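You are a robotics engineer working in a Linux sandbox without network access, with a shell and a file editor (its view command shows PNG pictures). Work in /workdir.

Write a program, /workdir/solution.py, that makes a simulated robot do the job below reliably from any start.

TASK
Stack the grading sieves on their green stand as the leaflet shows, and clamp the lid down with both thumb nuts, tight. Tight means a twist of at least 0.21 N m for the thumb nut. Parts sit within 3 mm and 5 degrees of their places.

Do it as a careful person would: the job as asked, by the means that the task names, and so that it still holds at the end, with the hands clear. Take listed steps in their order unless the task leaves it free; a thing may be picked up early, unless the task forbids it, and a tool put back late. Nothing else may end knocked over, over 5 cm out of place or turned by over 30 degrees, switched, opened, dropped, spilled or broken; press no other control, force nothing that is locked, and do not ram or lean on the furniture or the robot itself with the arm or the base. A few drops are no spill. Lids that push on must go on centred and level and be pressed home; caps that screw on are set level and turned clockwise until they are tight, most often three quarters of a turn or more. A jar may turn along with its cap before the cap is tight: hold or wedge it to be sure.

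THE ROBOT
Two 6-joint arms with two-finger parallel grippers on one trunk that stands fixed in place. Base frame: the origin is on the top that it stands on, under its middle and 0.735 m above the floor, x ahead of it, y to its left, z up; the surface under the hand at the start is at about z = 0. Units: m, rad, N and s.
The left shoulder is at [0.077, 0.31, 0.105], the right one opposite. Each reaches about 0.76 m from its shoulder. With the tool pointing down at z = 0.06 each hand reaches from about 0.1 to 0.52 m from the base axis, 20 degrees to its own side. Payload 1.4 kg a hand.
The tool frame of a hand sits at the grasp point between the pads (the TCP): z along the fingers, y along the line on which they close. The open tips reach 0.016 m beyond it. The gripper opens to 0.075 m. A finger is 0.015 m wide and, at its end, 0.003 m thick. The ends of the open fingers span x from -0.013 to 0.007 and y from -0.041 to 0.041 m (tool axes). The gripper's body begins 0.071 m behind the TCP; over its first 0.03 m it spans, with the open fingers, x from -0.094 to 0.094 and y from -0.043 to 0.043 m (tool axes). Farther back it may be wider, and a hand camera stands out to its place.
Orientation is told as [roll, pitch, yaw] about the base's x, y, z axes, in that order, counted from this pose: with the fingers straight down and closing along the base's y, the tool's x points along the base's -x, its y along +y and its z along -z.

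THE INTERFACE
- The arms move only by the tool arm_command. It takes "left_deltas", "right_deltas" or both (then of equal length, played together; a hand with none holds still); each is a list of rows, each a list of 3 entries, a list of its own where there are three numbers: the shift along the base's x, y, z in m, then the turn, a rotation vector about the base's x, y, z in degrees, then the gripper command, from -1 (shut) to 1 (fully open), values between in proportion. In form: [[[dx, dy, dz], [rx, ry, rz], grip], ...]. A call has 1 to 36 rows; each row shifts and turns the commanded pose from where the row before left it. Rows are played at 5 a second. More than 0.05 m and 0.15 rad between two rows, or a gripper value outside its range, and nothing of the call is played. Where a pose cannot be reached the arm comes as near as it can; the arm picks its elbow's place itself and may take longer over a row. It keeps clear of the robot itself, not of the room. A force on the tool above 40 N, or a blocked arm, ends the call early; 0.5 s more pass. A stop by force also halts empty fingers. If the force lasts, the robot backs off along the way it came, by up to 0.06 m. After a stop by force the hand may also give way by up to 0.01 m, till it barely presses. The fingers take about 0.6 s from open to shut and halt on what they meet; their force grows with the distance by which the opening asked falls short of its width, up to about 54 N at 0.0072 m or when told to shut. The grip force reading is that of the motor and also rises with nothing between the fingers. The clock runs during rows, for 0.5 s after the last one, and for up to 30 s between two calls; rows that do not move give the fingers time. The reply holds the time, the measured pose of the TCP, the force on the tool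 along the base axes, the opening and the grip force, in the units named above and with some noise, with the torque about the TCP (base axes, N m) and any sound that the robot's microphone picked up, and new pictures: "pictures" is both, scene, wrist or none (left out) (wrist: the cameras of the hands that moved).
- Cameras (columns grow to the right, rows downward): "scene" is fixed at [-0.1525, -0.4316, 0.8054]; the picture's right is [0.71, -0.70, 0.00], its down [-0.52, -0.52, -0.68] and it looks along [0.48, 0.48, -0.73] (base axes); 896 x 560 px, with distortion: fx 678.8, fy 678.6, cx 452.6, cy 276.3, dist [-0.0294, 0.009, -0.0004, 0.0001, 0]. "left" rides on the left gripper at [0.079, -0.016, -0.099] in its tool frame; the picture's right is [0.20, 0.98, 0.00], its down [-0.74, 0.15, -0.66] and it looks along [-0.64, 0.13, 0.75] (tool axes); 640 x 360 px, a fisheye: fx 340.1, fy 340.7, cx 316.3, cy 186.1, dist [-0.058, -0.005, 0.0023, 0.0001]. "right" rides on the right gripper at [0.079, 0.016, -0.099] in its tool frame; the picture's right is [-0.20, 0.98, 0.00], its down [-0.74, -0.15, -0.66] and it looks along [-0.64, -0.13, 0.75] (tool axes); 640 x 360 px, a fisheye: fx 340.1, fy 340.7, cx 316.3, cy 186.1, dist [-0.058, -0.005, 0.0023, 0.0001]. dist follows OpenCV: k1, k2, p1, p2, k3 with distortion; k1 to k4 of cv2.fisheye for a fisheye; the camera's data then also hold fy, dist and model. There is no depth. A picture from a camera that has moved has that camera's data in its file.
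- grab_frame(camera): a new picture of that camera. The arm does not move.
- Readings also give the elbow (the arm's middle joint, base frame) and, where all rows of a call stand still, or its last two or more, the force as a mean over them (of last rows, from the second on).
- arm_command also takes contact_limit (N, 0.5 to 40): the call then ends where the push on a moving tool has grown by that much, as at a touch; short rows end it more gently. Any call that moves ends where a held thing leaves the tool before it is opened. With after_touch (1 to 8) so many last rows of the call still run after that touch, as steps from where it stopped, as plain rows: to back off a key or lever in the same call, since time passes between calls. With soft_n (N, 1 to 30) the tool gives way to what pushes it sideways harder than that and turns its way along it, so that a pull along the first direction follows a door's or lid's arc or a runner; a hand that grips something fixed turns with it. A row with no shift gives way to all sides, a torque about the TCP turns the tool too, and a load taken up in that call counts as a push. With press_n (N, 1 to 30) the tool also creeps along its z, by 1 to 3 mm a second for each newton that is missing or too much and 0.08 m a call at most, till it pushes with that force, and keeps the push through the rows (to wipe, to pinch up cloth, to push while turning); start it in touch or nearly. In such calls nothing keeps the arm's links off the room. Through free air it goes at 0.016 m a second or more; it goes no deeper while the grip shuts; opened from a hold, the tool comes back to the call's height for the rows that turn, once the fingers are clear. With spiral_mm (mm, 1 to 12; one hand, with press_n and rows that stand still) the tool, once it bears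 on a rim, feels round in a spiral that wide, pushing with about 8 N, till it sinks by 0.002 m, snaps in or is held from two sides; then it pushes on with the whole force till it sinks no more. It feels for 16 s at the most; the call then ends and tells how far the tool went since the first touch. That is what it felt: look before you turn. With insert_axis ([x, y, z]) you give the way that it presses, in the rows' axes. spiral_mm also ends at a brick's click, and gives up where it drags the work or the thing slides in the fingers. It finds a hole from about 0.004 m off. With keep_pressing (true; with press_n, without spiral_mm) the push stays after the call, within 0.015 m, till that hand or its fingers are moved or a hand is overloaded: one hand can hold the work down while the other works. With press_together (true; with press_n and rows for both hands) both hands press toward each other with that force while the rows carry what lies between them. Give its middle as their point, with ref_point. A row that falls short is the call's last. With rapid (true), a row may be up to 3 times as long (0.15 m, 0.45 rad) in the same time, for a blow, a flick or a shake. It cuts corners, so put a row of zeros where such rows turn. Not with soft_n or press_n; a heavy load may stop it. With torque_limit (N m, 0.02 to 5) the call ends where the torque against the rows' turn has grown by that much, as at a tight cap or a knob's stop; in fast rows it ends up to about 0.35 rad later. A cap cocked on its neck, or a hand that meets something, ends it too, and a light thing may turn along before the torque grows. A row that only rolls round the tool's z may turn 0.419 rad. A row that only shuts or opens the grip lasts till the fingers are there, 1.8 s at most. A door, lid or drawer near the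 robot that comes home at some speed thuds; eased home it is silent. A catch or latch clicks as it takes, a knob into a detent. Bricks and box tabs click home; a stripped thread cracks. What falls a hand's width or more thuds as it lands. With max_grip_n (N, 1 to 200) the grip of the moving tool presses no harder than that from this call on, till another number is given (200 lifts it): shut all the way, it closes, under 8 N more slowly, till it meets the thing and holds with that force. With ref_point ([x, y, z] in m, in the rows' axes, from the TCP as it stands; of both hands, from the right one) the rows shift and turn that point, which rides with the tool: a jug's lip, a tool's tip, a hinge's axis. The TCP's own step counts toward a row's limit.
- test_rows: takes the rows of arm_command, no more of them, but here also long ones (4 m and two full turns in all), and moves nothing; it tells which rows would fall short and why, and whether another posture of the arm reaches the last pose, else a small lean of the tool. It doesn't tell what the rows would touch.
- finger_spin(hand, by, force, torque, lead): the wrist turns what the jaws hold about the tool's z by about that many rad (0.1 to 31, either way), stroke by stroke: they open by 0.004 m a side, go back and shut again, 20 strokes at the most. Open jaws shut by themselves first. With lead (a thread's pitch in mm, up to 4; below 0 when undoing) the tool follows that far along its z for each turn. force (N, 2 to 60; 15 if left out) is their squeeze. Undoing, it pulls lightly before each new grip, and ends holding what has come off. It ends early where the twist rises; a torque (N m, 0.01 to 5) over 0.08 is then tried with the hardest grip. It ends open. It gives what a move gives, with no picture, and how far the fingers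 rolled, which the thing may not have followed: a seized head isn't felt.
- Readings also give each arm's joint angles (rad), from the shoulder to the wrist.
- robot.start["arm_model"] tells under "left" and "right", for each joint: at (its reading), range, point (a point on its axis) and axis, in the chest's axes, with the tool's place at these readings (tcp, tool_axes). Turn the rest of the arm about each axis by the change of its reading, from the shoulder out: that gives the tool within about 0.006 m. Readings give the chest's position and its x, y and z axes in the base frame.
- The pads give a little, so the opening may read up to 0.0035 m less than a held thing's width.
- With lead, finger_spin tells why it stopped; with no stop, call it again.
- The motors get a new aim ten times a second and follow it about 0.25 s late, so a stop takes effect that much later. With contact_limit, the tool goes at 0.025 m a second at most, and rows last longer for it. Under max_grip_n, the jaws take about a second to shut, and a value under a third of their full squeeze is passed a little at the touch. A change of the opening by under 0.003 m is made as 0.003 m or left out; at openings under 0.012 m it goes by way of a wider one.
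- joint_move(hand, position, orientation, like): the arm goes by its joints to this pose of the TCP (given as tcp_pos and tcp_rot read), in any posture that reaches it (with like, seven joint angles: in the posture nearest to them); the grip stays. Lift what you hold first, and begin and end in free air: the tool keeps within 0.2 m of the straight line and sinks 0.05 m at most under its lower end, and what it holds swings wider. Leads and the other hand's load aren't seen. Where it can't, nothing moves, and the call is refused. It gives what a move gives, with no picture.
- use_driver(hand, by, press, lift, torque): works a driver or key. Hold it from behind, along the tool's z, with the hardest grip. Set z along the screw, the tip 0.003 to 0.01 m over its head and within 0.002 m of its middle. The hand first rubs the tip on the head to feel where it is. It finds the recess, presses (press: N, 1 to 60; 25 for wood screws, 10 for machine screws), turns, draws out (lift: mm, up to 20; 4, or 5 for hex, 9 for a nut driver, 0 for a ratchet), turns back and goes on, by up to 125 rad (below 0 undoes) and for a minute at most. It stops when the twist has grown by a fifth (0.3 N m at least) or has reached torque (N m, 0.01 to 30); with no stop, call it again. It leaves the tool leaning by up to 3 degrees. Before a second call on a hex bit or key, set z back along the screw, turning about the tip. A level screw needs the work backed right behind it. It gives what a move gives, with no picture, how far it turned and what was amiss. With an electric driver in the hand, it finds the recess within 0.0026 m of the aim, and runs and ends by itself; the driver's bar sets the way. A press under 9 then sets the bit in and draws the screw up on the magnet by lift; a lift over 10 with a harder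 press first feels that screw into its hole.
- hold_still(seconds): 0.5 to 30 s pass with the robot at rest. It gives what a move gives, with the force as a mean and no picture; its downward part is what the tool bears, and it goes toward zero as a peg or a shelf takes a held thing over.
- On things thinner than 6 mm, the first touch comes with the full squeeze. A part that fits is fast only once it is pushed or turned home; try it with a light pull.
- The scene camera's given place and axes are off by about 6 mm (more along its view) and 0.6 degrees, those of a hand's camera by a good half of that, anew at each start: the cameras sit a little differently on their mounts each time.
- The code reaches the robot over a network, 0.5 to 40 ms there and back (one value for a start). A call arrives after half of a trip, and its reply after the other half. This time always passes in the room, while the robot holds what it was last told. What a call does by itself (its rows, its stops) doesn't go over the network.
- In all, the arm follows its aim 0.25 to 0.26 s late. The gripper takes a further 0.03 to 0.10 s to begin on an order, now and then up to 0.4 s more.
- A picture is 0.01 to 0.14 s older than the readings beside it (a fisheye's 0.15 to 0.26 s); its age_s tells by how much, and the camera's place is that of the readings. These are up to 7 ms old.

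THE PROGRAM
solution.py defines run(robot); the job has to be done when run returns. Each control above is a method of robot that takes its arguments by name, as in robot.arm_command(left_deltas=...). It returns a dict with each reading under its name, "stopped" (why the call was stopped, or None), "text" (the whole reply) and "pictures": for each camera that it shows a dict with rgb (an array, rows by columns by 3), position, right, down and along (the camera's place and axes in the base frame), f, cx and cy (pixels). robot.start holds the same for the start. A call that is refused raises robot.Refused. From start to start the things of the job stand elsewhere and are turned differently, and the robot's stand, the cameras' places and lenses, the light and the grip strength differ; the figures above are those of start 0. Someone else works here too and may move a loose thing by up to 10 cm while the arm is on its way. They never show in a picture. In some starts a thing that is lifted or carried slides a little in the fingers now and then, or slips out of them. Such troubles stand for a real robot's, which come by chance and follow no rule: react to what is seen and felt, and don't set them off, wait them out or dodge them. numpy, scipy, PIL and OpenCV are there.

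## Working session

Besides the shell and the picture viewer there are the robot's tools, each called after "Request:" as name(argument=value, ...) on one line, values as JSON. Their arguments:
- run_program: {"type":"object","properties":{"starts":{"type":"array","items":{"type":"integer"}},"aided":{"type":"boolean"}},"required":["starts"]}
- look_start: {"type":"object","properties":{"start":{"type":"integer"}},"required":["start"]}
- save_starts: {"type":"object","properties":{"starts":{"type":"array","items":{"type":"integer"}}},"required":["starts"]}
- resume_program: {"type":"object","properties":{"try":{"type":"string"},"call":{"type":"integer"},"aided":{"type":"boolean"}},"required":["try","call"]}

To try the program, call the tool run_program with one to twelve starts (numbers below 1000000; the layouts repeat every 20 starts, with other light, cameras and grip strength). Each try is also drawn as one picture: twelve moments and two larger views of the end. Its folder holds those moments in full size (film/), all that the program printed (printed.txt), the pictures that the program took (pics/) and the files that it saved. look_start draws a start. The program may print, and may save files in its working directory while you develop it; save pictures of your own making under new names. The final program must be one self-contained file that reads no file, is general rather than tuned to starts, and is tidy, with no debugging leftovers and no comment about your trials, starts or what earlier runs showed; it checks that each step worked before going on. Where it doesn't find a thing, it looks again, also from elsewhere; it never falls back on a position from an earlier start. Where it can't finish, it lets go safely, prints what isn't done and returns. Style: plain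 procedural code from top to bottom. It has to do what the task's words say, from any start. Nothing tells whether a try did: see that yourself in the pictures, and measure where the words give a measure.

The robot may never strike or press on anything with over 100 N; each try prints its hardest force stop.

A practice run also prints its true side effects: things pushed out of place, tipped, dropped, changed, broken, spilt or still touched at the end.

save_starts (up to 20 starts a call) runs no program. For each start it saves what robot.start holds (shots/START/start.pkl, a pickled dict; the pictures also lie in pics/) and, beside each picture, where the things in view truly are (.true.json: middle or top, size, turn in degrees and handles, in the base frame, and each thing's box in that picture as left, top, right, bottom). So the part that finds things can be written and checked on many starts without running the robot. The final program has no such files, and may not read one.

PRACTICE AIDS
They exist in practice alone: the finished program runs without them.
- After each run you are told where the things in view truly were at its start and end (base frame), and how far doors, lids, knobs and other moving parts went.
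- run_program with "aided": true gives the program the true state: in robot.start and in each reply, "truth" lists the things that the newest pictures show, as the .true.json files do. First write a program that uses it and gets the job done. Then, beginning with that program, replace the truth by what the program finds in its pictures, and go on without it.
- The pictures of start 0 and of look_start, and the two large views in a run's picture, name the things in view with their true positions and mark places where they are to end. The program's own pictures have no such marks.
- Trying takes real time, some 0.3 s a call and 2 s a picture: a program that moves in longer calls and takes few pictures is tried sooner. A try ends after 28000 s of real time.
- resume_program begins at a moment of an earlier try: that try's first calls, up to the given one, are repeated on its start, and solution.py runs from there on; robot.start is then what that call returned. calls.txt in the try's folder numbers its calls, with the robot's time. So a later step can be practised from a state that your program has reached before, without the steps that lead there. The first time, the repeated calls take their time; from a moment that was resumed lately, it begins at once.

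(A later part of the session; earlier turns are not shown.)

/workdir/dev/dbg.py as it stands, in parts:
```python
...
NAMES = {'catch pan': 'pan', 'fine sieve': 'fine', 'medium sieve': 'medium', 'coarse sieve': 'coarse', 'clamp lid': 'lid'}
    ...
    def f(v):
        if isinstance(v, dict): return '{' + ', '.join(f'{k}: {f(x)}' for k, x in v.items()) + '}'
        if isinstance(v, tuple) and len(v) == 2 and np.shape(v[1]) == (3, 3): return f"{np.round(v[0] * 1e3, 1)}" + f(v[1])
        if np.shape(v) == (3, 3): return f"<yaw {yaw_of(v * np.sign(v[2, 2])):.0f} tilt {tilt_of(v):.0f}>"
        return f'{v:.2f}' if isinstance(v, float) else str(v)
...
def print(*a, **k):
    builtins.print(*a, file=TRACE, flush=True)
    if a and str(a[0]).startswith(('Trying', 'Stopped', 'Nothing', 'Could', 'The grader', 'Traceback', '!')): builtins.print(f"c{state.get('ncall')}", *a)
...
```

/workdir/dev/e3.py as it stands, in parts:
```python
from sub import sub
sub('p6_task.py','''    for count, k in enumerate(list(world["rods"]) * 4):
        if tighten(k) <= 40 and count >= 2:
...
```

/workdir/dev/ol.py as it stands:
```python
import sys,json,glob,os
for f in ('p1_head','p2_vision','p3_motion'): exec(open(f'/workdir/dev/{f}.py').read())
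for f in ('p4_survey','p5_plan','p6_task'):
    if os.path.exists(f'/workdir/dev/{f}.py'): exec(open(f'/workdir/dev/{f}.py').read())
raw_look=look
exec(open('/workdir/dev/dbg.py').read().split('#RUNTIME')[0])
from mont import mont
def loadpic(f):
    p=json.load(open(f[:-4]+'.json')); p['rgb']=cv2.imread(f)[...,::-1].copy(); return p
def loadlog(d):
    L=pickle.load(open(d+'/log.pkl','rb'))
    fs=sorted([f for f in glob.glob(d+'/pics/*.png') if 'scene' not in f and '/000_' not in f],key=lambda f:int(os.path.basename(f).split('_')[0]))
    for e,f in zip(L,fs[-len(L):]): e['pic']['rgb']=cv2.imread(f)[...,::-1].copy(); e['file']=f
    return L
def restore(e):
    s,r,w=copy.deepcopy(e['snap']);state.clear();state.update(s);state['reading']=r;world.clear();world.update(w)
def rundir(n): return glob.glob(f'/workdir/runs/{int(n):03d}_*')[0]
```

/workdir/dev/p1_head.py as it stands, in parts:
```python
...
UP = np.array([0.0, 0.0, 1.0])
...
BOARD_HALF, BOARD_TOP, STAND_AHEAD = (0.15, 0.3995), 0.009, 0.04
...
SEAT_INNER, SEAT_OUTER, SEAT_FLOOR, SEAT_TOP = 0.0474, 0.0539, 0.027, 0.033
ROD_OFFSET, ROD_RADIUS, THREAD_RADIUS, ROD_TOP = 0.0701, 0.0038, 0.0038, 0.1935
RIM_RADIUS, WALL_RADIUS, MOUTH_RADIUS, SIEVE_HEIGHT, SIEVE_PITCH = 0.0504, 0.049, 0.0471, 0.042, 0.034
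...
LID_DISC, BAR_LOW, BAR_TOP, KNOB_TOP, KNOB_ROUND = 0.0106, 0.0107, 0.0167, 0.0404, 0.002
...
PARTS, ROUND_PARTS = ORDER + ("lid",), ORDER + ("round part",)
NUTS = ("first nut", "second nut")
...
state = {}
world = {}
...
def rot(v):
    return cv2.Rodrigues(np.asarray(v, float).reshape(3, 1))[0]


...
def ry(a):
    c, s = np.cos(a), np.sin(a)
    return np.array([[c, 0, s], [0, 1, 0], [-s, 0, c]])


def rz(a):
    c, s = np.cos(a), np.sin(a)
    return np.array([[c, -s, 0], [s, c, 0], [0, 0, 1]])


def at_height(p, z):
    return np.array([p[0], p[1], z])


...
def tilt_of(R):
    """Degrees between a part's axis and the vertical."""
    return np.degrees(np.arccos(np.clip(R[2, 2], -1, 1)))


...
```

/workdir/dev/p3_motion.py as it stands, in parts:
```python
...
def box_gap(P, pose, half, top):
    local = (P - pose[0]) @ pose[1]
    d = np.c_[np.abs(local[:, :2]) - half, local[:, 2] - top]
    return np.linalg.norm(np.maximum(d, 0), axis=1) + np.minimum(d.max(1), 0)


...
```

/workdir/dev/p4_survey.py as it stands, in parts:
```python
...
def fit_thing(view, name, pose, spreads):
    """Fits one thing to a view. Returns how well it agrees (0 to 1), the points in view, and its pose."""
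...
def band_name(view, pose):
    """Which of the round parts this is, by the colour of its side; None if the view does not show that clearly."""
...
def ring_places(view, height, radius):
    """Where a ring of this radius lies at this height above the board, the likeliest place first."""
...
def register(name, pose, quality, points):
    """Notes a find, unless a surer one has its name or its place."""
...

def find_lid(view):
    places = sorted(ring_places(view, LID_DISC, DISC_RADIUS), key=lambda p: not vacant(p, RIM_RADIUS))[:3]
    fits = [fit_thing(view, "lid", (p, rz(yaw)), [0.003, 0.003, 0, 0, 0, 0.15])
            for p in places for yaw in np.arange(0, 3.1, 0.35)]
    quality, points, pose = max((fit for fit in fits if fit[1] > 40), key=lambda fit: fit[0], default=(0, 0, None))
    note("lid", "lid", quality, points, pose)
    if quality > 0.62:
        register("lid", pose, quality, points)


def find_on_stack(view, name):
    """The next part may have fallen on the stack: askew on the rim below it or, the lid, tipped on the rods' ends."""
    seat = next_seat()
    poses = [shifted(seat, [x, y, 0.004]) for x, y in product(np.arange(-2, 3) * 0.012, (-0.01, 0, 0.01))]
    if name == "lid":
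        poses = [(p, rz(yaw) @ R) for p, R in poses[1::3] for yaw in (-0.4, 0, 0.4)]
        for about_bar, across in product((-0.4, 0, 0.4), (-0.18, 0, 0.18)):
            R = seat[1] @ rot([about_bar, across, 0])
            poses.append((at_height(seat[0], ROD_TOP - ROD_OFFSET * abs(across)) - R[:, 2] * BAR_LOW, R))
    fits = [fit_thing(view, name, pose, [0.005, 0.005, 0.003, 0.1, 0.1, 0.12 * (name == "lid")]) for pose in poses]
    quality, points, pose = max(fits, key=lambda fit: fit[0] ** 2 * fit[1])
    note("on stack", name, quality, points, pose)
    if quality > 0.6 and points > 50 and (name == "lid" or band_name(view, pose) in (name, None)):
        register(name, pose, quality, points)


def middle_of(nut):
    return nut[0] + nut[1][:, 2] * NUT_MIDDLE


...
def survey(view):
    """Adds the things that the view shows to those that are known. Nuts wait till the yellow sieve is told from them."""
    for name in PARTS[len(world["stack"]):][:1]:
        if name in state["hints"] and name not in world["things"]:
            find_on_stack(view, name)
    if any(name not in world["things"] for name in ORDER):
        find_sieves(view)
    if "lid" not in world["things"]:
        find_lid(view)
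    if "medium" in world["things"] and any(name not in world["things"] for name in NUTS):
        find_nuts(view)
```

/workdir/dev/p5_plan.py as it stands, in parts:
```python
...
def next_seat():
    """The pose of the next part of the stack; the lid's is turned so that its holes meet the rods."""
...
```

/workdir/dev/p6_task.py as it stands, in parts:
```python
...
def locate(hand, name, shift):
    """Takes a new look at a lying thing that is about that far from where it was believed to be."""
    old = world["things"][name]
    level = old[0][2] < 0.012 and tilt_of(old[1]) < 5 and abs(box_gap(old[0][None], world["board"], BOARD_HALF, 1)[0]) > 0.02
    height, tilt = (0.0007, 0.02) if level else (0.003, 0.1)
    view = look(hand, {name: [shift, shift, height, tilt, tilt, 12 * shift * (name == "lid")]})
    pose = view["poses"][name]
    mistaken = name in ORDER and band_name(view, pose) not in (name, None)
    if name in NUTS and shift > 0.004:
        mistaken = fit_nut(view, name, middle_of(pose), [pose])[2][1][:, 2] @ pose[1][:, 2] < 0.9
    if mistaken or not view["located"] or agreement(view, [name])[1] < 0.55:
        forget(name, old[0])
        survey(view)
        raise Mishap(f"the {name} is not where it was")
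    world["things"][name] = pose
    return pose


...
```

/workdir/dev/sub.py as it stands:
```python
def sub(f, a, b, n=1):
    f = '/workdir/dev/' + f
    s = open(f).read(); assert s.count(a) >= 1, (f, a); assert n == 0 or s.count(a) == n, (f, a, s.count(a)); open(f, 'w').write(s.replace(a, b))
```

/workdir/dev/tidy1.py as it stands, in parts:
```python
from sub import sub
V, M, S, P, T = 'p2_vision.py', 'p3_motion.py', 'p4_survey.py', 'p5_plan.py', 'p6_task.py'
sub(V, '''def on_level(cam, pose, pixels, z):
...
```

Request:
run_program(starts=[556,557,558,559,560,561], aided=true)

```text
start 556: the program ran to its end; ended at 1008 s after 616 calls; force stops 0; side effects: none; picture: runs/050_start556/film.png
truly, at the start (base frame, m): catch pan middle [0.281, -0.024, 0.03], turned -90.0 degrees; fine sieve middle [0.424, 0.472, 0.03], turned 78.0 degrees; medium sieve middle [0.346, -0.164, 0.03], turned -90.0 degrees; coarse sieve middle [0.281, 0.316, 0.03], turned -90.0 degrees; clamp lid middle [0.441, -0.059, 0.03], turned -78.0 degrees; thumb nut middle [0.292, 0.471, 0.018], turned -86.0 degrees; thumb nut middle [0.57, 0.314, 0.009], turned 75.0 degrees; sieve work board middle [0.351, 0.146, 0.005], turned -90.0 degrees; sieve stand middle [0.391, 0.146, 0.101], turned -90.0 degrees; sieve leaflet middle [0.624, 0.026, 0.133], turned -90.0 degrees
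truly, at the end (base frame, m): catch pan middle [0.392, 0.146, 0.048], turned -72.0 degrees; fine sieve middle [0.393, 0.145, 0.082], turned 14.0 degrees; medium sieve middle [0.393, 0.146, 0.116], turned -112.0 degrees; coarse sieve middle [0.393, 0.146, 0.15], turned 147.0 degrees; clamp lid middle [0.286, 0.143, 0.039], turned -99.0 degrees; thumb nut middle [0.292, 0.471, 0.018], turned -86.0 degrees; thumb nut middle [0.57, 0.314, 0.009], turned 75.0 degrees; sieve work board middle [0.351, 0.146, 0.005], turned -90.0 degrees; sieve stand middle [0.391, 0.146, 0.101], turned -90.0 degrees
c33 ! drop pan [-37.   0.   0.] 32 seat [0.382 0.137 0.027]
c33 Trying again: the pan was let fall.
c83 ! drop fine [-1. -3.  0.] 30 seat [0.382 0.137 0.061]
c83 Trying again: the fine was let fall.
c138 ! drop medium [-0. -1.  0.] 16 seat [0.382 0.137 0.095]
c138 Trying again: the medium was let fall.
c194 ! drop coarse [-22.  -0.   0.] 19 seat [0.382 0.137 0.129]
c194 Trying again: the coarse was let fall.
c250 ! drop lid [0. 1. 0.] 30 seat [0.382 0.137 0.163]
c250 Trying again: the lid was let fall.
c271 ! drop lid [-40.  -1.   0.] 25 seat [0.382 0.137 0.163]
c271 Trying again: the lid was let fall.
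c274 Trying again: the lid is not where it was.
c280 Trying again: no hand can take the lid as it lies.
c326 Trying again: the lid is nowhere to be seen.
c330 Trying again: the lid is not where it was.
c336 Trying again: the lid is not where it was.
c338 Trying again: the lid is not where it was.
c348 Trying again: the lid is not where it was.
c353 Trying again: the lid is not where it was.
c360 Trying again: the lid is not where it was.
c365 Trying again: the lid is not where it was.
c372 Trying again: the lid is not where it was.
c374 Trying again: the lid is not where it was.
c379 Trying again: the lid is not where it was.
c381 Trying again: the lid is not where it was.
c389 Trying again: the lid is not where it was.
c391 Trying again: the lid is not where it was.
c395 Trying again: the lid is not where it was.
c397 Trying again: the lid is not where it was.
c401 Trying again: the lid is not where it was.
c404 Trying again: the lid is not where it was.
c409 Trying again: the lid is not where it was.
c415 Trying again: the lid is not where it was.
c443 Stopped because the lid is not where it was. Not done: stack the lid, clamp the lid with both nuts.
c443 ! calls 443 looks 137 real 1503 s

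start 557: the program ran to its end; ended at 628 s after 458 calls; force stops 0; side effects: none; picture: runs/050_start557/film.png
truly, at the start (base frame, m): catch pan middle [0.231, -0.124, 0.03], turned -90.0 degrees; fine sieve middle [0.358, 0.394, 0.03], turned -84.0 degrees; medium sieve middle [0.296, -0.264, 0.03], turned -90.0 degrees; coarse sieve middle [0.264, 0.227, 0.03], turned -122.0 degrees; clamp lid middle [0.391, -0.159, 0.03], turned -78.0 degrees; thumb nut middle [0.461, 0.245, 0.01], turned 48.0 degrees; thumb nut middle [0.441, 0.152, 0.018], turned 93.0 degrees; sieve stand middle [0.341, 0.046, 0.101], turned -90.0 degrees; sieve leaflet middle [0.572, -0.084, 0.133], turned -91.0 degrees; sieve work board middle [0.301, 0.046, 0.005], turned -90.0 degrees
truly, at the end (base frame, m): catch pan middle [0.342, 0.046, 0.048], turned -35.0 degrees; fine sieve middle [0.343, 0.045, 0.082], turned -175.0 degrees; medium sieve middle [0.342, 0.045, 0.116], turned 28.0 degrees; coarse sieve middle [0.342, 0.045, 0.15], turned -92.0 degrees; clamp lid middle [0.341, 0.046, 0.183], turned -90.0 degrees; thumb nut middle [0.461, 0.245, 0.01], turned 48.0 degrees; thumb nut middle [0.441, 0.152, 0.018], turned 93.0 degrees
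c32 ! drop pan [-34.   2.   0.] 33 seat [0.346 0.043 0.027]
c32 Trying again: the pan was let fall.
c94 ! drop fine [-29.  -4.   0.] 30 seat [0.346 0.043 0.061]
c94 Trying again: the fine was let fall.
c144 Trying again: the medium is not where it was.
c166 ! drop medium [-0. -1.  0.] 13 seat [0.346 0.042 0.095]
c166 Trying again: the medium was let fall.
c224 ! drop coarse [-36.  -2.   0.] 28 seat [0.347 0.042 0.129]
c224 Trying again: the coarse was let fall.
c279 ! drop lid [-7.  1.  0.] 34 seat [0.346 0.043 0.163]
c279 Trying again: the lid was let fall.
c299 ! drop lid [-2.  2.  0.] 27 seat [0.346 0.043 0.163]
c299 Trying again: the lid was let fall.
c315 ! drop lid [-0. -1.  0.] 28 seat [0.346 0.043 0.163]
c315 Trying again: the lid was let fall.
c354 The grader is stacked and both nuts are tight.
c354 ! calls 354 looks 87 real 999 s

start 558: the program ran to its end; ended at 837 s after 593 calls; force stops 0; side effects: none; picture: runs/050_start558/film.png
truly, at the start (base frame, m): catch pan middle [0.231, -0.124, 0.03], turned -90.0 degrees; fine sieve middle [0.256, 0.404, 0.03], turned -165.0 degrees; medium sieve middle [0.219, -0.269, 0.03], turned -165.0 degrees; coarse sieve middle [0.231, 0.216, 0.03], turned -90.0 degrees; clamp lid middle [0.391, -0.159, 0.03], turned -78.0 degrees; thumb nut middle [0.406, 0.378, 0.018], turned 24.0 degrees; thumb nut middle [0.461, 0.218, 0.01], turned 117.0 degrees; sieve stand middle [0.341, 0.046, 0.101], turned -90.0 degrees; sieve leaflet middle [0.566, -0.074, 0.133], turned -90.0 degrees; sieve work board middle [0.301, 0.046, 0.005], turned -90.0 degrees
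truly, at the end (base frame, m): catch pan middle [0.342, 0.045, 0.048], turned -27.0 degrees; fine sieve middle [0.341, 0.045, 0.082], turned 15.0 degrees; medium sieve middle [0.341, 0.046, 0.116], turned -37.0 degrees; coarse sieve middle [0.34, 0.046, 0.15], turned -134.0 degrees; clamp lid middle [0.34, 0.047, 0.183], turned -90.0 degrees; thumb nut middle [0.406, 0.378, 0.018], turned 24.0 degrees; thumb nut middle [0.462, 0.218, 0.01], turned 117.0 degrees
c37 ! drop pan [-2. -1.  0.] 12 seat [0.348 0.049 0.027]
c37 Trying again: the pan was let fall.
c171 ! drop fine [-29.  -1.   0.] 27 seat [0.349 0.049 0.061]
c171 Trying again: the fine was let fall.
c228 ! drop medium [-14.  -4.   0.] 28 seat [0.349 0.048 0.095]
c228 Trying again: the medium was let fall.
c277 Trying again: the medium is nowhere to be seen.
c324 ! drop coarse [-12.  -0.   0.] 27 seat [0.349 0.049 0.129]
c324 Trying again: the coarse was let fall.
c386 ! drop lid [-24.   2.   0.] 24 seat [0.348 0.049 0.163]
c386 Trying again: the lid was let fall.
c412 ! drop lid [0. 0. 0.] 30 seat [0.348 0.049 0.163]
c412 Trying again: the lid was let fall.
c429 ! drop lid [-24.  -0.   0.] 27 seat [0.348 0.049 0.163]
c429 Trying again: the lid was let fall.
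c466 The grader is stacked and both nuts are tight.
c466 ! calls 466 looks 110 real 1271 s

start 559: the program ran to its end; ended at 2266 s after 1008 calls; force stops 0; side effects: none; picture: runs/050_start559/film.png
truly, at the start (base frame, m): catch pan middle [0.281, -0.074, 0.03], turned -90.0 degrees; fine sieve middle [0.295, 0.422, 0.03], turned -92.0 degrees; medium sieve middle [0.272, -0.252, 0.03], turned 20.0 degrees; coarse sieve middle [0.326, 0.287, 0.03], turned -128.0 degrees; clamp lid middle [0.441, -0.109, 0.03], turned -78.0 degrees; thumb nut middle [0.476, 0.38, 0.018], turned 126.0 degrees; thumb nut middle [0.458, 0.238, 0.018], turned -76.0 degrees; sieve leaflet middle [0.623, -0.015, 0.133], turned -92.0 degrees; sieve work board middle [0.351, 0.096, 0.005], turned -90.0 degrees; sieve stand middle [0.391, 0.096, 0.101], turned -90.0 degrees
truly, at the end (base frame, m): catch pan middle [0.392, 0.097, 0.048], turned -81.0 degrees; fine sieve middle [0.392, 0.097, 0.082], turned -149.0 degrees; medium sieve middle [0.392, 0.097, 0.116], turned 113.0 degrees; coarse sieve middle [0.391, 0.098, 0.15], turned -152.0 degrees; clamp lid middle [0.169, 0.099, 0.023], turned -102.0 degrees; thumb nut middle [0.476, 0.38, 0.018], turned 126.0 degrees; thumb nut middle [0.458, 0.238, 0.018], turned -76.0 degrees
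c27 ! drop pan [-19.   1.   0.] 15 seat [0.381 0.095 0.027]
c27 Trying again: the pan was let fall.
c81 ! drop fine [-11.   1.   0.] 26 seat [0.381 0.095 0.061]
c81 Trying again: the fine was let fall.
c142 ! drop medium [-43.  -3.   0.] 28 seat [0.382 0.095 0.095]
c142 Trying again: the medium was let fall.
c205 ! drop coarse [-0.  2.  0.] 31 seat [0.381 0.095 0.129]
c205 Trying again: the coarse was let fall.
c264 ! drop lid [-22.   2.   0.] 27 seat [0.381 0.095 0.163]
c264 Trying again: the lid was let fall.
c282 ! drop lid [-0.  5.  0.] 26 seat [0.381 0.095 0.163]
c282 Trying again: the lid was let fall.
c297 ! drop lid [-45.  -0.   0.] 28 seat [0.381 0.095 0.163]
c297 Trying again: the lid was let fall.
c315 Trying again: the lid is not where it was.
c337 Trying again: the lid is not where it was.
c353 Trying again: the lid is not where it was.
c369 Trying again: the lid is not where it was.
c387 Trying again: the lid is not where it was.
c411 Trying again: the lid is not where it was.
c432 Trying again: the lid is not where it was.
c448 Trying again: the lid is not where it was.
c492 Trying again: the lid is nowhere to be seen.
c495 Trying again: the lid is not where it was.
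c510 Trying again: the lid is not where it was.
c523 Trying again: the lid is not where it was.
c540 Trying again: the lid is not where it was.
c561 Trying again: the lid is not where it was.
c608 Trying again: the lid is nowhere to be seen.
c633 Trying again: the lid is not where it was.
c649 Trying again: the lid is not where it was.
c697 Trying again: the lid is nowhere to be seen.
c701 Trying again: the lid is not where it was.
c711 Trying again: the lid is not where it was.
c723 Trying again: the lid is not where it was.
c743 Stopped because the lid is not where it was. Not done: stack the lid, clamp the lid with both nuts.
c743 ! calls 743 looks 228 real 2372 s

start 560: the program ran to its end; ended at 558 s after 439 calls; force stops 0; side effects: none; picture: runs/050_start560/film.png
truly, at the start (base frame, m): catch pan middle [0.281, -0.074, 0.03], turned -90.0 degrees; fine sieve middle [0.303, 0.426, 0.03], turned 32.0 degrees; medium sieve middle [0.337, -0.286, 0.03], turned 20.0 degrees; coarse sieve middle [0.281, 0.266, 0.03], turned -90.0 degrees; clamp lid middle [0.441, -0.109, 0.03], turned -78.0 degrees; thumb nut middle [0.488, 0.386, 0.018], turned 18.0 degrees; thumb nut middle [0.389, 0.248, 0.018], turned -149.0 degrees; sieve work board middle [0.351, 0.096, 0.005], turned -90.0 degrees; sieve stand middle [0.391, 0.096, 0.101], turned -90.0 degrees; sieve leaflet middle [0.626, 0.029, 0.133], turned -89.0 degrees
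truly, at the end (base frame, m): catch pan middle [0.391, 0.095, 0.048], turned -67.0 degrees; fine sieve middle [0.391, 0.095, 0.082], turned -73.0 degrees; medium sieve middle [0.391, 0.095, 0.116], turned 22.0 degrees; coarse sieve middle [0.391, 0.096, 0.15], turned -144.0 degrees; clamp lid middle [0.391, 0.096, 0.183], turned -91.0 degrees; thumb nut middle [0.488, 0.386, 0.018], turned 18.0 degrees; thumb nut middle [0.389, 0.248, 0.018], turned -149.0 degrees
c25 ! drop pan [-0.  1.  0.] 14 seat [0.398 0.097 0.027]
c25 Trying again: the pan was let fall.
c82 ! drop fine [ 0. -2.  0.] 14 seat [0.399 0.096 0.061]
c82 Trying again: the fine was let fall.
c134 ! drop medium [-15.   0.   0.] 13 seat [0.399 0.096 0.095]
c134 Trying again: the medium was let fall.
c207 ! drop coarse [-45.  -4.   0.] 13 seat [0.399 0.096 0.129]
c207 Trying again: the coarse was let fall.
c257 ! drop lid [ 0. -6.  0.] 25 seat [0.398 0.097 0.163]
c257 Trying again: the lid was let fall.
c276 ! drop lid [ 0. -3.  0.] 25 seat [0.398 0.097 0.163]
c276 Trying again: the lid was let fall.
c295 ! drop lid [ 0. -1.  0.] 33 seat [0.398 0.097 0.163]
c295 Trying again: the lid was let fall.
c338 The grader is stacked and both nuts are tight.
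c338 ! calls 338 looks 85 real 956 s

start 561: the program ran to its end; ended at 3873 s after 1622 calls; force stops 0; side effects: none; picture: runs/050_start561/film.png
truly, at the start (base frame, m): catch pan middle [0.231, -0.024, 0.03], turned -90.0 degrees; fine sieve middle [0.251, 0.475, 0.03], turned 134.0 degrees; medium sieve middle [0.219, -0.218, 0.03], turned 130.0 degrees; coarse sieve middle [0.231, 0.316, 0.03], turned -90.0 degrees; clamp lid middle [0.391, -0.059, 0.03], turned -78.0 degrees; thumb nut middle [0.236, 0.17, 0.018], turned -46.0 degrees; thumb nut middle [0.459, 0.309, 0.014], turned 84.0 degrees; sieve stand middle [0.341, 0.146, 0.101], turned -90.0 degrees; sieve work board middle [0.301, 0.146, 0.005], turned -90.0 degrees; sieve leaflet middle [0.571, 0.015, 0.133], turned -90.0 degrees
truly, at the end (base frame, m): catch pan middle [0.283, 0.145, 0.054], turned -58.0 degrees; fine sieve middle [0.251, 0.475, 0.03], turned 134.0 degrees; medium sieve middle [0.219, -0.218, 0.03], turned 130.0 degrees; coarse sieve middle [0.231, 0.316, 0.03], turned -90.0 degrees; clamp lid middle [0.391, -0.059, 0.03], turned -78.0 degrees; sieve work board middle [0.301, 0.146, 0.005], turned -90.0 degrees; sieve stand middle [0.341, 0.146, 0.101], turned -90.0 degrees
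c46 ! drop pan [-48.  -0.   0.] 23 seat [0.353 0.146 0.027]
c46 Trying again: the pan was let fall.
c65 Trying again: the pan has slipped.
c109 Trying again: the pan is nowhere to be seen.
c155 Trying again: the pan is nowhere to be seen.
c204 Trying again: the pan is nowhere to be seen.
c249 Trying again: the pan is nowhere to be seen.
c298 Trying again: the pan is nowhere to be seen.
c345 Trying again: the pan is nowhere to be seen.
c395 Trying again: the pan is nowhere to be seen.
c446 Trying again: the pan is nowhere to be seen.
c495 Trying again: the pan is nowhere to be seen.
c549 Trying again: the pan is nowhere to be seen.
c596 Trying again: the pan is nowhere to be seen.
c647 Trying again: the pan is nowhere to be seen.
c695 Trying again: the pan is nowhere to be seen.
c742 Trying again: the pan is nowhere to be seen.
c790 Trying again: the pan is nowhere to be seen.
c840 Trying again: the pan is nowhere to be seen.
c887 Trying again: the pan is nowhere to be seen.
c940 Trying again: the pan is nowhere to be seen.
c988 Trying again: the pan is nowhere to be seen.
c1037 Trying again: the pan is nowhere to be seen.
c1089 Trying again: the pan is nowhere to be seen.
c1138 Trying again: the pan is nowhere to be seen.
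c1184 Stopped because the pan is nowhere to be seen. Not done: stack the pan, stack the fine, stack the medium, stack the coarse, stack the lid, clamp the lid with both nuts.
c1184 ! calls 1184 looks 408 real 3853 s
```

```bash
cd /workdir && python3 - <<'E'
import cv2,glob,numpy as np
ims=[]
for s in (556,559,561):
    fs=sorted(glob.glob(f'/workdir/runs/050_start{s}/pics/*scene.png'),key=lambda f:int(f.split('/')[-1].split('_')[0]))
    im=cv2.imread(fs[-1]); ims.append(cv2.resize(im[130:400,270:570],None,fx=2.1,fy=2.1,interpolation=cv2.INTER_CUBIC))
cv2.imwrite('/workdir/pics/m.png',np.hstack(ims))
E
for s in 556 557 558 559 560 561; do echo == $s; grep -A14 '^! drop' runs/050_start$s/trace.txt | grep -E 'drop|TRUE|on stack|sieve [a-z]+ 0|lid lid' | cut -c1-130; done
```

```text
== 556
! drop pan [-37.   0.   0.] 32 seat [0.382 0.137 0.027]
   TRUE catch pan [0.352, 0.149, 0.055] yaw -70.0 tilt 0 [0.034, 0.076]
   on stack pan 0.37 107 [362.8 130.7  29.9]<yaw -0 tilt 3>
   sieve fine 0.71 142 [415.7 461.9   9. ]<yaw 0 tilt 0>
   sieve pan 0.33 69 [ 540.3 -116.6    0. ]<yaw 0 tilt 0>
   sieve pan 0.31 78 [ 522.1 -114.2    0. ]<yaw 0 tilt 0>
   sieve pan 0.35 66 [545.6 178.9   0. ]<yaw 0 tilt 0>
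   on stack pan 0.75 107 [344.1 140.8  33.3]<yaw -0 tilt 1>
! drop fine [-1. -3.  0.] 30 seat [0.382 0.137 0.061]
   TRUE fine sieve [0.391, 0.147, 0.086] yaw -3.0 tilt 6 [0.057, 0.115]
   on stack fine 0.38 145 [384.2 136.6  64.8]<yaw 0 tilt 6>
   on stack fine 0.80 156 [380.6 139.7  64.5]<yaw 0 tilt 7>
! drop medium [-0. -1.  0.] 16 seat [0.382 0.137 0.095]
   TRUE medium sieve [0.39, 0.147, 0.116] yaw -148.0 tilt 0 [0.095, 0.137]
   on stack medium 0.70 145 [377.8 137.4  98.3]<yaw -0 tilt 1>
! drop coarse [-22.  -0.   0.] 19 seat [0.382 0.137 0.129]
   TRUE coarse sieve [0.366, 0.148, 0.158] yaw -151.0 tilt 0 [0.137, 0.179]
   on stack coarse 0.28 149 [360.  143.3 133.6]<yaw -0 tilt 4>
   on stack coarse 0.74 156 [358.5 139.5 136.6]<yaw 0 tilt 0>
! drop lid [0. 1. 0.] 30 seat [0.382 0.137 0.163]
   TRUE clamp lid [0.382, 0.146, 0.201] yaw -90.0 tilt 21 [0.163, 0.238]
   on stack lid 0.59 183 [383.2 137.3 170.7]<yaw 91 tilt 18>
   lid lid 0.32 166 [ 370.  -539.1    0. ]<yaw 180 tilt 0>
   on stack lid 0.79 221 [381.4 137.3 181.2]<yaw 90 tilt 20>
! drop lid [-40.  -1.   0.] 25 seat [0.382 0.137 0.163]
   TRUE clamp lid [0.286, 0.143, 0.039] yaw -99.0 tilt 12 [0.005, 0.072]
   on stack lid 0.32 177 [372.7 135.2 181.1]<yaw 96 tilt 3>
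   lid lid 0.67 152 [280.  134.7   9. ]<yaw 80 tilt 0>
   on stack lid 0.00 0 [358.1 137.2 167. ]<yaw 67 tilt 0>
   lid lid 0.42 45 [ 552.6 -131.1    0. ]<yaw 141 tilt 0>
== 557
! drop pan [-34.   2.   0.] 33 seat [0.346 0.043 0.027]
   TRUE catch pan [0.306, 0.044, 0.055] yaw -26.0 tilt 0 [0.034, 0.076]
   on stack pan 0.31 92 [368.2  63.9  32.4]<yaw 0 tilt 5>
   sieve medium 0.68 131 [ 297.8 -266.9    9. ]<yaw 0 tilt 0>
   sieve pan 0.56 85 [349.6 367.2   9. ]<yaw 0 tilt 0>
   sieve coarse 0.68 117 [269.8 222.9   9. ]<yaw 0 tilt 0>
   sieve pan 0.59 93 [ 374.5 -176.5    9. ]<yaw 0 tilt 0>
   sieve fine 0.61 113 [364.2 389.9   9. ]<yaw 0 tilt 0>
   sieve pan 0.41 86 [118.3 533.8   0. ]<yaw 0 tilt 0>
   sieve pan 0.33 70 [ 479.7 -224.9    0. ]<yaw 0 tilt 0>
   sieve pan 0.33 71 [378.5 134.2   9. ]<yaw 0 tilt 0>
! drop fine [-29.  -4.   0.] 30 seat [0.346 0.043 0.061]
   TRUE fine sieve [0.312, 0.046, 0.09] yaw -145.0 tilt 0 [0.069, 0.111]
   on stack fine 0.56 126 [321.2  47.6  63.3]<yaw -0 tilt 3>
   sieve fine 0.45 96 [336.9  56.5  26.2]<yaw 0 tilt 0>
   sieve fine 0.33 74 [355.7  56.3  26.2]<yaw 0 tilt 0>
   on stack fine 0.76 152 [317.2  43.   68.7]<yaw 0 tilt 0>
! drop medium [-0. -1.  0.] 13 seat [0.346 0.042 0.095]
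   TRUE medium sieve [0.34, 0.044, 0.12] yaw 6.0 tilt 5 [0.093, 0.147]
   on stack medium 0.28 128 [340.1  31.9  97.5]<yaw 0 tilt 6>
   sieve coarse 0.74 117 [270. 223.   9.]<yaw 0 tilt 0>
   on stack medium 0.74 156 [344.7  39.   98.4]<yaw -0 tilt 5>
! drop coarse [-36.  -2.   0.] 28 seat [0.347 0.042 0.129]
   TRUE coarse sieve [0.305, 0.046, 0.158] yaw -102.0 tilt 0 [0.137, 0.179]
   on stack coarse 0.44 129 [319.6  48.8 132.8]<yaw -0 tilt 7>
   on stack coarse 0.76 144 [311.3  42.8 135.9]<yaw 0 tilt 0>
! drop lid [-7.  1.  0.] 34 seat [0.346 0.043 0.163]
   TRUE clamp lid [0.329, 0.045, 0.201] yaw -90.0 tilt 14 [0.169, 0.233]
   on stack lid 0.38 119 [340.   43.4 180.9]<yaw 91 tilt 18>
   lid lid 0.40 93 [128.  560.5   0. ]<yaw 50 tilt 0>
   on stack lid 0.75 212 [339.2  41.4 181.3]<yaw 89 tilt 13>
! drop lid [-2.  2.  0.] 27 seat [0.346 0.043 0.163]
   TRUE clamp lid [0.334, 0.046, 0.201] yaw -90.0 tilt 17 [0.167, 0.235]
   on stack lid 0.68 117 [345.2  41.7 182.1]<yaw 89 tilt 21>
! drop lid [-0. -1.  0.] 28 seat [0.346 0.043 0.163]
   TRUE clamp lid [0.335, 0.047, 0.201] yaw -90.0 tilt 21 [0.164, 0.238]
   on stack lid 0.66 118 [346.2  41.6 182.2]<yaw 90 tilt 24>
== 558
! drop pan [-2. -1.  0.] 12 seat [0.348 0.049 0.027]
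   TRUE catch pan [0.339, 0.044, 0.052] yaw -39.0 tilt 5 [0.026, 0.077]
   on stack pan 0.41 102 [342.4  37.9  34.1]<yaw -0 tilt 9>
   sieve coarse 0.68 138 [237.9 217.9   9. ]<yaw 0 tilt 0>
   sieve fine 0.63 131 [262.8 405.9   9. ]<yaw 0 tilt 0>
   sieve pan 0.42 99 [249.2 383.2   9. ]<yaw 0 tilt 0>
   sieve pan 0.41 71 [ 481.2 -205.1    0. ]<yaw 0 tilt 0>
   sieve pan 0.41 92 [533.6 213.7   0. ]<yaw 0 tilt 0>
! drop fine [-29.  -1.   0.] 27 seat [0.349 0.049 0.061]
   TRUE fine sieve [0.311, 0.05, 0.09] yaw 12.0 tilt 0 [0.069, 0.111]
   on stack fine 0.43 140 [321.1  53.7  64.7]<yaw -0 tilt 1>
   sieve coarse 0.69 138 [238.4 218.    9. ]<yaw 0 tilt 0>
   sieve fine 0.39 109 [342.6  63.3  26.2]<yaw 0 tilt 0>
   on stack fine 0.80 148 [318.5  52.8  68.5]<yaw 0 tilt 0>
! drop medium [-14.  -4.   0.] 28 seat [0.349 0.048 0.095]
   TRUE medium sieve [0.331, 0.038, 0.123] yaw -63.0 tilt 12 [0.091, 0.155]
   on stack medium 0.27 140 [350.5  49.1  98.5]<yaw -0 tilt 7>
   sieve coarse 0.69 138 [238.4 217.9   9. ]<yaw 0 tilt 0>
   on stack medium 0.34 140 [322.4  32.3  95.7]<yaw 0 tilt 14>
   on stack medium 0.50 47 [367.3  46.5  97.5]<yaw -0 tilt 6>
! drop coarse [-12.  -0.   0.] 27 seat [0.349 0.049 0.129]
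   TRUE coarse sieve [0.333, 0.049, 0.156] yaw -162.0 tilt 14 [0.119, 0.193]
   on stack coarse 0.47 142 [318.2  26.2 130.1]<yaw -0 tilt 7>
   on stack coarse 0.75 155 [337.2  52.6 135.1]<yaw 1 tilt 19>
! drop lid [-24.   2.   0.] 24 seat [0.348 0.049 0.163]
   TRUE clamp lid [0.313, 0.044, 0.191] yaw -90.0 tilt 0 [0.171, 0.212]
   on stack lid 0.36 155 [328.9  47.8 167.6]<yaw 61 tilt 6>
   lid lid 0.34 131 [111.4 402.6   0. ]<yaw 90 tilt 0>
   on stack lid 0.75 212 [320.3  47.5 171.4]<yaw 90 tilt 0>
! drop lid [0. 0. 0.] 30 seat [0.348 0.049 0.163]
   TRUE clamp lid [0.333, 0.047, 0.201] yaw -91.0 tilt 21 [0.163, 0.238]
   on stack lid 0.66 160 [346.5  48.4 181.5]<yaw 88 tilt 25>
! drop lid [-24.  -0.   0.] 27 seat [0.348 0.049 0.163]
   TRUE clamp lid [0.31, 0.051, 0.191] yaw -90.0 tilt 0 [0.171, 0.212]
   on stack lid 0.60 156 [319.   54.  167.4]<yaw 86 tilt 1>
== 559
! drop pan [-19.   1.   0.] 15 seat [0.381 0.095 0.027]
   TRUE catch pan [0.37, 0.101, 0.055] yaw -60.0 tilt 0 [0.034, 0.076]
   on stack pan 0.59 91 [366.2  88.5  34.2]<yaw 0 tilt 6>
   sieve pan 0.61 84 [273.3 397.4   9. ]<yaw 0 tilt 0>
   sieve pan 0.57 92 [ 414.1 -125.7    9. ]<yaw 0 tilt 0>
   sieve pan 0.39 85 [301.8 262.4   9. ]<yaw 0 tilt 0>
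   sieve coarse 0.70 120 [315.1 285.4   9. ]<yaw 0 tilt 0>
   sieve pan 0.46 87 [ 32.8 558.8   0. ]<yaw 0 tilt 0>
   sieve pan 0.32 66 [ 517.  -155.1    0. ]<yaw 0 tilt 0>
   sieve pan 0.33 81 [ 329.3 -208.3    9. ]<yaw 0 tilt 0>
! drop fine [-11.   1.   0.] 26 seat [0.381 0.095 0.061]
   TRUE fine sieve [0.383, 0.099, 0.088] yaw -142.0 tilt 15 [0.05, 0.126]
   on stack fine 0.48 127 [389.5 100.4  64.6]<yaw -0 tilt 8>
   sieve coarse 0.70 121 [315.6 284.4   9. ]<yaw 0 tilt 0>
   on stack fine 0.74 156 [370.   99.6  67. ]<yaw 1 tilt 22>
! drop medium [-43.  -3.   0.] 28 seat [0.382 0.095 0.095]
   TRUE medium sieve [0.357, 0.093, 0.124] yaw 124.0 tilt 0 [0.103, 0.145]
   on stack medium 0.33 128 [350.   94.5  97.4]<yaw 0 tilt 1>
   sieve coarse 0.60 121 [314.8 284.    9. ]<yaw 0 tilt 0>
   on stack medium 0.63 127 [346.9  91.  101.2]<yaw -0 tilt 1>
! drop coarse [-0.  2.  0.] 31 seat [0.381 0.095 0.129]
   TRUE coarse sieve [0.39, 0.098, 0.154] yaw -120.0 tilt 7 [0.127, 0.181]
   on stack coarse 0.56 125 [360.7  71.4 130.5]<yaw 0 tilt 3>
   on stack coarse 0.73 156 [378.9  97.  132. ]<yaw 0 tilt 7>
! drop lid [-22.   2.   0.] 27 seat [0.381 0.095 0.163]
   TRUE clamp lid [0.363, 0.103, 0.191] yaw -91.0 tilt 0 [0.171, 0.212]
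   on stack lid 0.63 118 [355.3 101.8 167.8]<yaw 90 tilt 2>
! drop lid [-0.  5.  0.] 26 seat [0.381 0.095 0.163]
   TRUE clamp lid [0.384, 0.1, 0.202] yaw -90.0 tilt 16 [0.169, 0.235]
   on stack lid 0.64 117 [379.3  96.3 182.4]<yaw 91 tilt 19>
! drop lid [-45.  -0.   0.] 28 seat [0.381 0.095 0.163]
   TRUE clamp lid [0.169, 0.099, 0.023] yaw -102.0 tilt 143 [-0.032, 0.078]
   on stack lid 0.49 119 [374.5  87.3 166.3]<yaw 105 tilt 2>
   lid lid 0.37 89 [ 39.9 587.    0. ]<yaw 73 tilt 0>
   on stack lid 0.44 204 [379.4  99.9 162. ]<yaw 119 tilt 4>
   lid lid 0.25 94 [ 424.5 -502.7    0. ]<yaw 47 tilt 0>
   on stack lid 0.82 88 [382.6  96.3 155.9]<yaw 91 tilt 1>
== 560
! drop pan [-0.  1.  0.] 14 seat [0.398 0.097 0.027]
   TRUE catch pan [0.392, 0.096, 0.048] yaw -63.0 tilt 0 [0.027, 0.069]
   on stack pan 0.35 113 [379.  107.1  31.9]<yaw -0 tilt 1>
   sieve fine 0.68 148 [306.7 424.4   9. ]<yaw 0 tilt 0>
   on stack pan 0.79 120 [399.3  97.   26.5]<yaw -0 tilt 1>
! drop fine [ 0. -2.  0.] 14 seat [0.399 0.096 0.061]
   TRUE fine sieve [0.393, 0.096, 0.082] yaw -69.0 tilt 0 [0.061, 0.103]
   on stack fine 0.35 149 [394.8  94.9  64.3]<yaw -0 tilt 3>
   on stack fine 0.68 156 [400.2  96.2  60.1]<yaw -0 tilt 1>
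! drop medium [-15.   0.   0.] 13 seat [0.399 0.096 0.095]
   TRUE medium sieve [0.38, 0.094, 0.123] yaw 33.0 tilt 9 [0.092, 0.154]
   on stack medium 0.27 150 [384.3  96.7  99. ]<yaw 1 tilt 12>
   on stack medium 0.40 152 [386.   95.4 109. ]<yaw -0 tilt 13>
   on stack medium 0.36 81 [388.2  94.8 102.5]<yaw -0 tilt 16>
   sieve coarse 0.67 115 [287.6 266.2   9. ]<yaw 0 tilt 0>
! drop coarse [-45.  -4.   0.] 13 seat [0.399 0.096 0.129]
   TRUE coarse sieve [0.345, 0.095, 0.158] yaw -150.0 tilt 0 [0.137, 0.179]
   on stack coarse 0.18 149 [388.3  84.2 133. ]<yaw -0 tilt 1>
   on stack coarse 0.74 134 [353.4  96.1 136.5]<yaw 0 tilt 1>
! drop lid [ 0. -6.  0.] 25 seat [0.398 0.097 0.163]
   TRUE clamp lid [0.385, 0.095, 0.201] yaw -90.0 tilt 21 [0.164, 0.238]
   on stack lid 0.45 196 [393.5  93.7 182.2]<yaw 90 tilt 18>
   lid lid 0.33 186 [ 340.4 -570.1    0. ]<yaw 1 tilt 0>
   on stack lid 0.78 205 [399.6  96.2 181.3]<yaw 90 tilt 20>
! drop lid [ 0. -3.  0.] 25 seat [0.398 0.097 0.163]
   TRUE clamp lid [0.39, 0.097, 0.183] yaw -90.0 tilt 0 [0.163, 0.204]
   on stack lid 0.44 199 [395.6  95.9 167.5]<yaw 90 tilt 11>
   lid lid 0.33 185 [ 340.7 -570.     0. ]<yaw -179 tilt 0>
   on stack lid 0.74 206 [398.9  97.6 162.9]<yaw 90 tilt 1>
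! drop lid [ 0. -1.  0.] 33 seat [0.398 0.097 0.163]
   TRUE clamp lid [0.383, 0.097, 0.201] yaw -90.0 tilt 21 [0.163, 0.238]
   on stack lid 0.53 197 [396.6  96.7 169.1]<yaw 92 tilt 18>
   lid lid 0.33 186 [ 340. -570.    0.]<yaw 1 tilt 0>
   on stack lid 0.79 221 [398.1  98.  181. ]<yaw 90 tilt 20>
== 561
! drop pan [-48.  -0.   0.] 23 seat [0.353 0.146 0.027]
   TRUE catch pan [0.294, 0.149, 0.055] yaw -61.0 tilt 0 [0.034, 0.076]
   on stack pan 0.44 108 [325.7 159.8  30.3]<yaw -0 tilt 10>
   sieve medium 0.65 139 [ 234.  -217.6    9. ]<yaw 0 tilt 0>
   sieve fine 0.72 150 [259.9 474.1   9. ]<yaw 0 tilt 0>
   sieve pan 0.38 104 [ 212.  -177.2    9. ]<yaw 0 tilt 0>
   sieve pan 0.45 100 [384.7 -36.6   9. ]<yaw 0 tilt 0>
   sieve pan 0.33 67 [ 504.5 -102.7    0. ]<yaw 0 tilt 0>
   sieve pan 0.31 102 [  61.3 -456.9    0. ]<yaw 0 tilt 0>
```

View /workdir/pics/m.png

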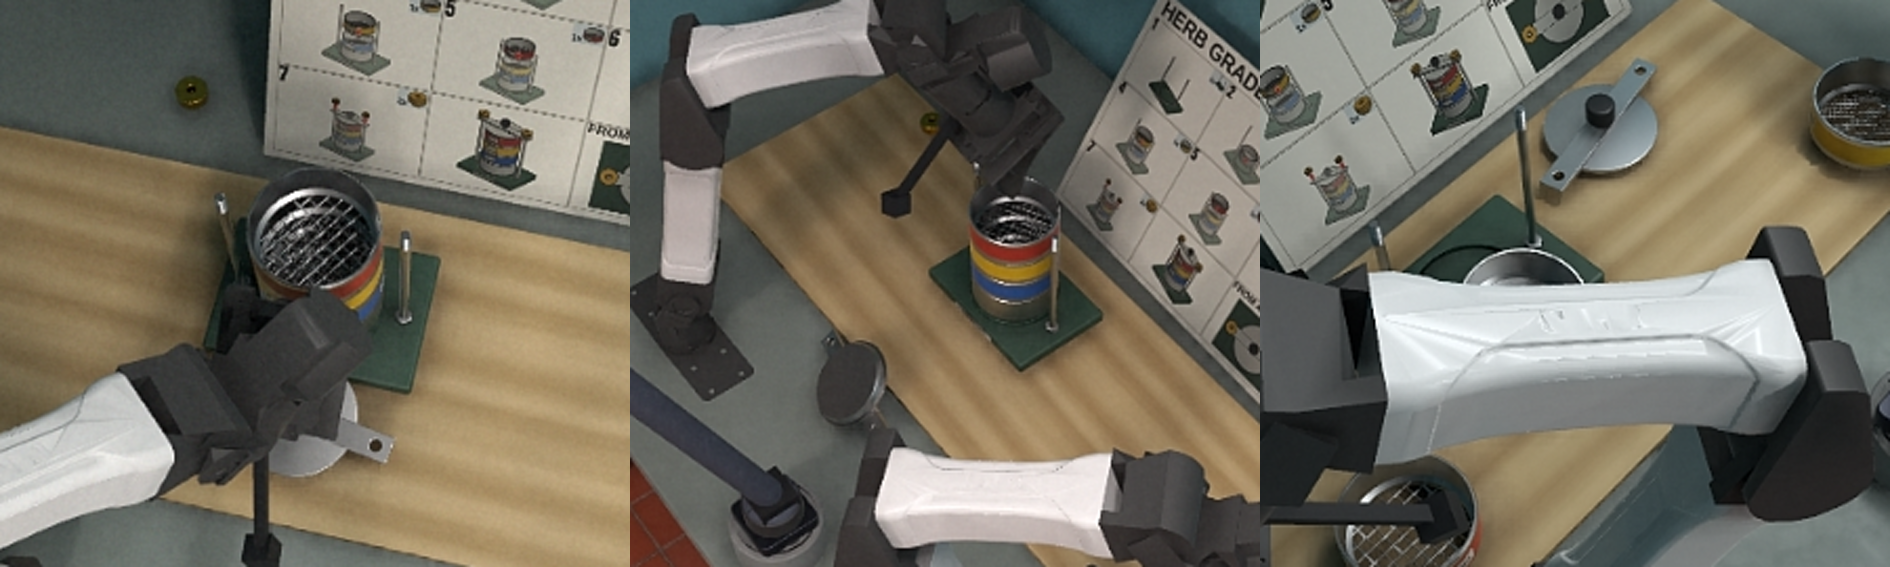

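```bash
cd /workdir/dev && grep -c '^! drop' ../runs/050_start*/trace.txt; python3 - <<'E'
from sub import sub
s=open('p4_survey.py').read()
a=s.index('def find_on_stack'); b=s.index('def middle_of(nut)')
s=s[:a]+'''def find_fallen(view, name):
    """Looks for a lost part that is propped up on some edge, lies on the stack or, the lid, tipped on the rods' ends."""
    seat, top = next_seat(), LID_DISC if name == "lid" else SIEVE_HEIGHT
    heights = {BOARD_TOP + 0.01, SEAT_TOP, seat[0][2] + 0.006}
    places = [at_height(p, z) for z in heights for p in ring_places(view, z + top - BOARD_TOP, RIM_RADIUS)[:2]]
    places += [seat[0] + UP * 0.004, state["hints"][name] + UP * (BOARD_TOP + 0.01)]
    if name == "lid":
        poses = [(p, rz(yaw)) for p in places for yaw in np.arange(9) * np.pi / 9]
        for about_bar, across in product((-0.4, 0, 0.4), (-0.18, 0, 0.18)):
            R = seat[1] @ rot([about_bar, across, 0])
            poses.append((at_height(seat[0], ROD_TOP - ROD_OFFSET * abs(across)) - R[:, 2] * BAR_LOW, R))
    else:
        poses = [(p, rz(k * np.pi / 3) @ ry(0.2 * (k > 0))) for p in places for k in range(7)]
    for spread in (1, 0.5):
        spreads = np.array([0.006, 0.006, 0.004, 0.1, 0.1, 0.15 * (name == "lid")]) * spread
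        fits = sorted((fit_thing(view, name, pose, spreads) for pose in poses), key=lambda fit: -fit[0] ** 2 * fit[1])
        poses = [fit[2] for fit in fits[:4]]
    quality, points, pose = fits[0]
    note("fallen", name, quality, points, pose)
    if quality > 0.65 and points > (130 if name == "lid" else 80) and (name == "lid" or band_name(view, pose) in (name, None)):
        register(name, pose, quality, points)


'''+s[b:]
open('p4_survey.py','w').write(s)
sub('p4_survey.py','''    for name in PARTS[len(world["stack"]):][:1]:
        if name in state["hints"] and name not in world["things"]:
            find_on_stack(view, name)
''','')
sub('p4_survey.py','''        find_lid(view)
''','''        find_lid(view)
    for name in PARTS:
        if view["cam"]["fisheye"] and name in state["hints"] and name not in world["things"]:
            find_fallen(view, name)
''')
sub('p6_task.py','''    level = old[0][2] < 0.012 and tilt_of(old[1]) < 5 and abs(box_gap(old[0][None], world["board"], BOARD_HALF, 1)[0]) > 0.02
''','''    level = old[0][2] < 0.012 and tilt_of(old[1]) < 5 and abs(box_gap(old[0][None], world["board"], BOARD_HALF, 1)[0]) > 0.02
    level &= name in NUTS or name not in state["hints"]
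''')
E
cat > t_fall.py <<'E'
exec(open('ol.py').read())
import time,re
NM={v:k for k,v in NAMES.items()}
for s in sys.argv[1:]:
    L=loadlog(glob.glob('/workdir/runs/'+s)[0]); n=0
    for i,e in enumerate(L):
        restore(e)
        lost=[p for p in PARTS if p in state['hints'] and not any(h and h[0]==p for h in state['held'].values()) and p not in world['stack'] and (p not in world['things'] or (e['free'] and p in e['free'] and e['seen'][p][1]<0.55))]
        if not lost: continue
        name=lost[0]; n+=1
        if n>40: break
        world['things'].pop(name,None)
        v=raw_look(e['hand'],None,e['pic'])
        t=time.time(); got=[]
        note=lambda *a: got.append(a)
        find_fallen(v,name)
        _,_,q,pts,pose=got[0]
        tr=[t_ for t_ in e['truth'] or [] if t_['name']==NM[name]]; st=[t_ for t_ in e['truth'] or [] if 'stand' in t_['name']]
        mid=pose[0]+pose[1][:,2]*0.021
        err=np.round((mid-world['stand'][0]-(np.array(tr[0]['centre'])-at_height(st[0]['centre'],0)))*1e3) if tr and st else None
        print(s,i,name,'%.2f %d'%(q,pts),'FOUND' if name in world['things'] else '     ',np.round(pose[0]*1e3),'tilt %.0f'%tilt_of(pose[1]),'err',err,tr and tr[0]['tilt'],'%.1fs'%(time.time()-t),flush=True)
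E
(python3 t_fall.py 050_start556 050_start557 050_start558 > /tmp/a.txt &  python3 t_fall.py 050_start559 050_start560 050_start561 > /tmp/b.txt; wait); cat /tmp/a.txt /tmp/b.txt | cut -c10-
```

```text
../runs/050_start556/trace.txt:6
../runs/050_start557/trace.txt:7
../runs/050_start558/trace.txt:7
../runs/050_start559/trace.txt:7
../runs/050_start560/trace.txt:7
../runs/050_start561/trace.txt:1
Still running in the background as job /tmp/bash_jobs.1000/0a0c62dc235c (pid 13796).
```

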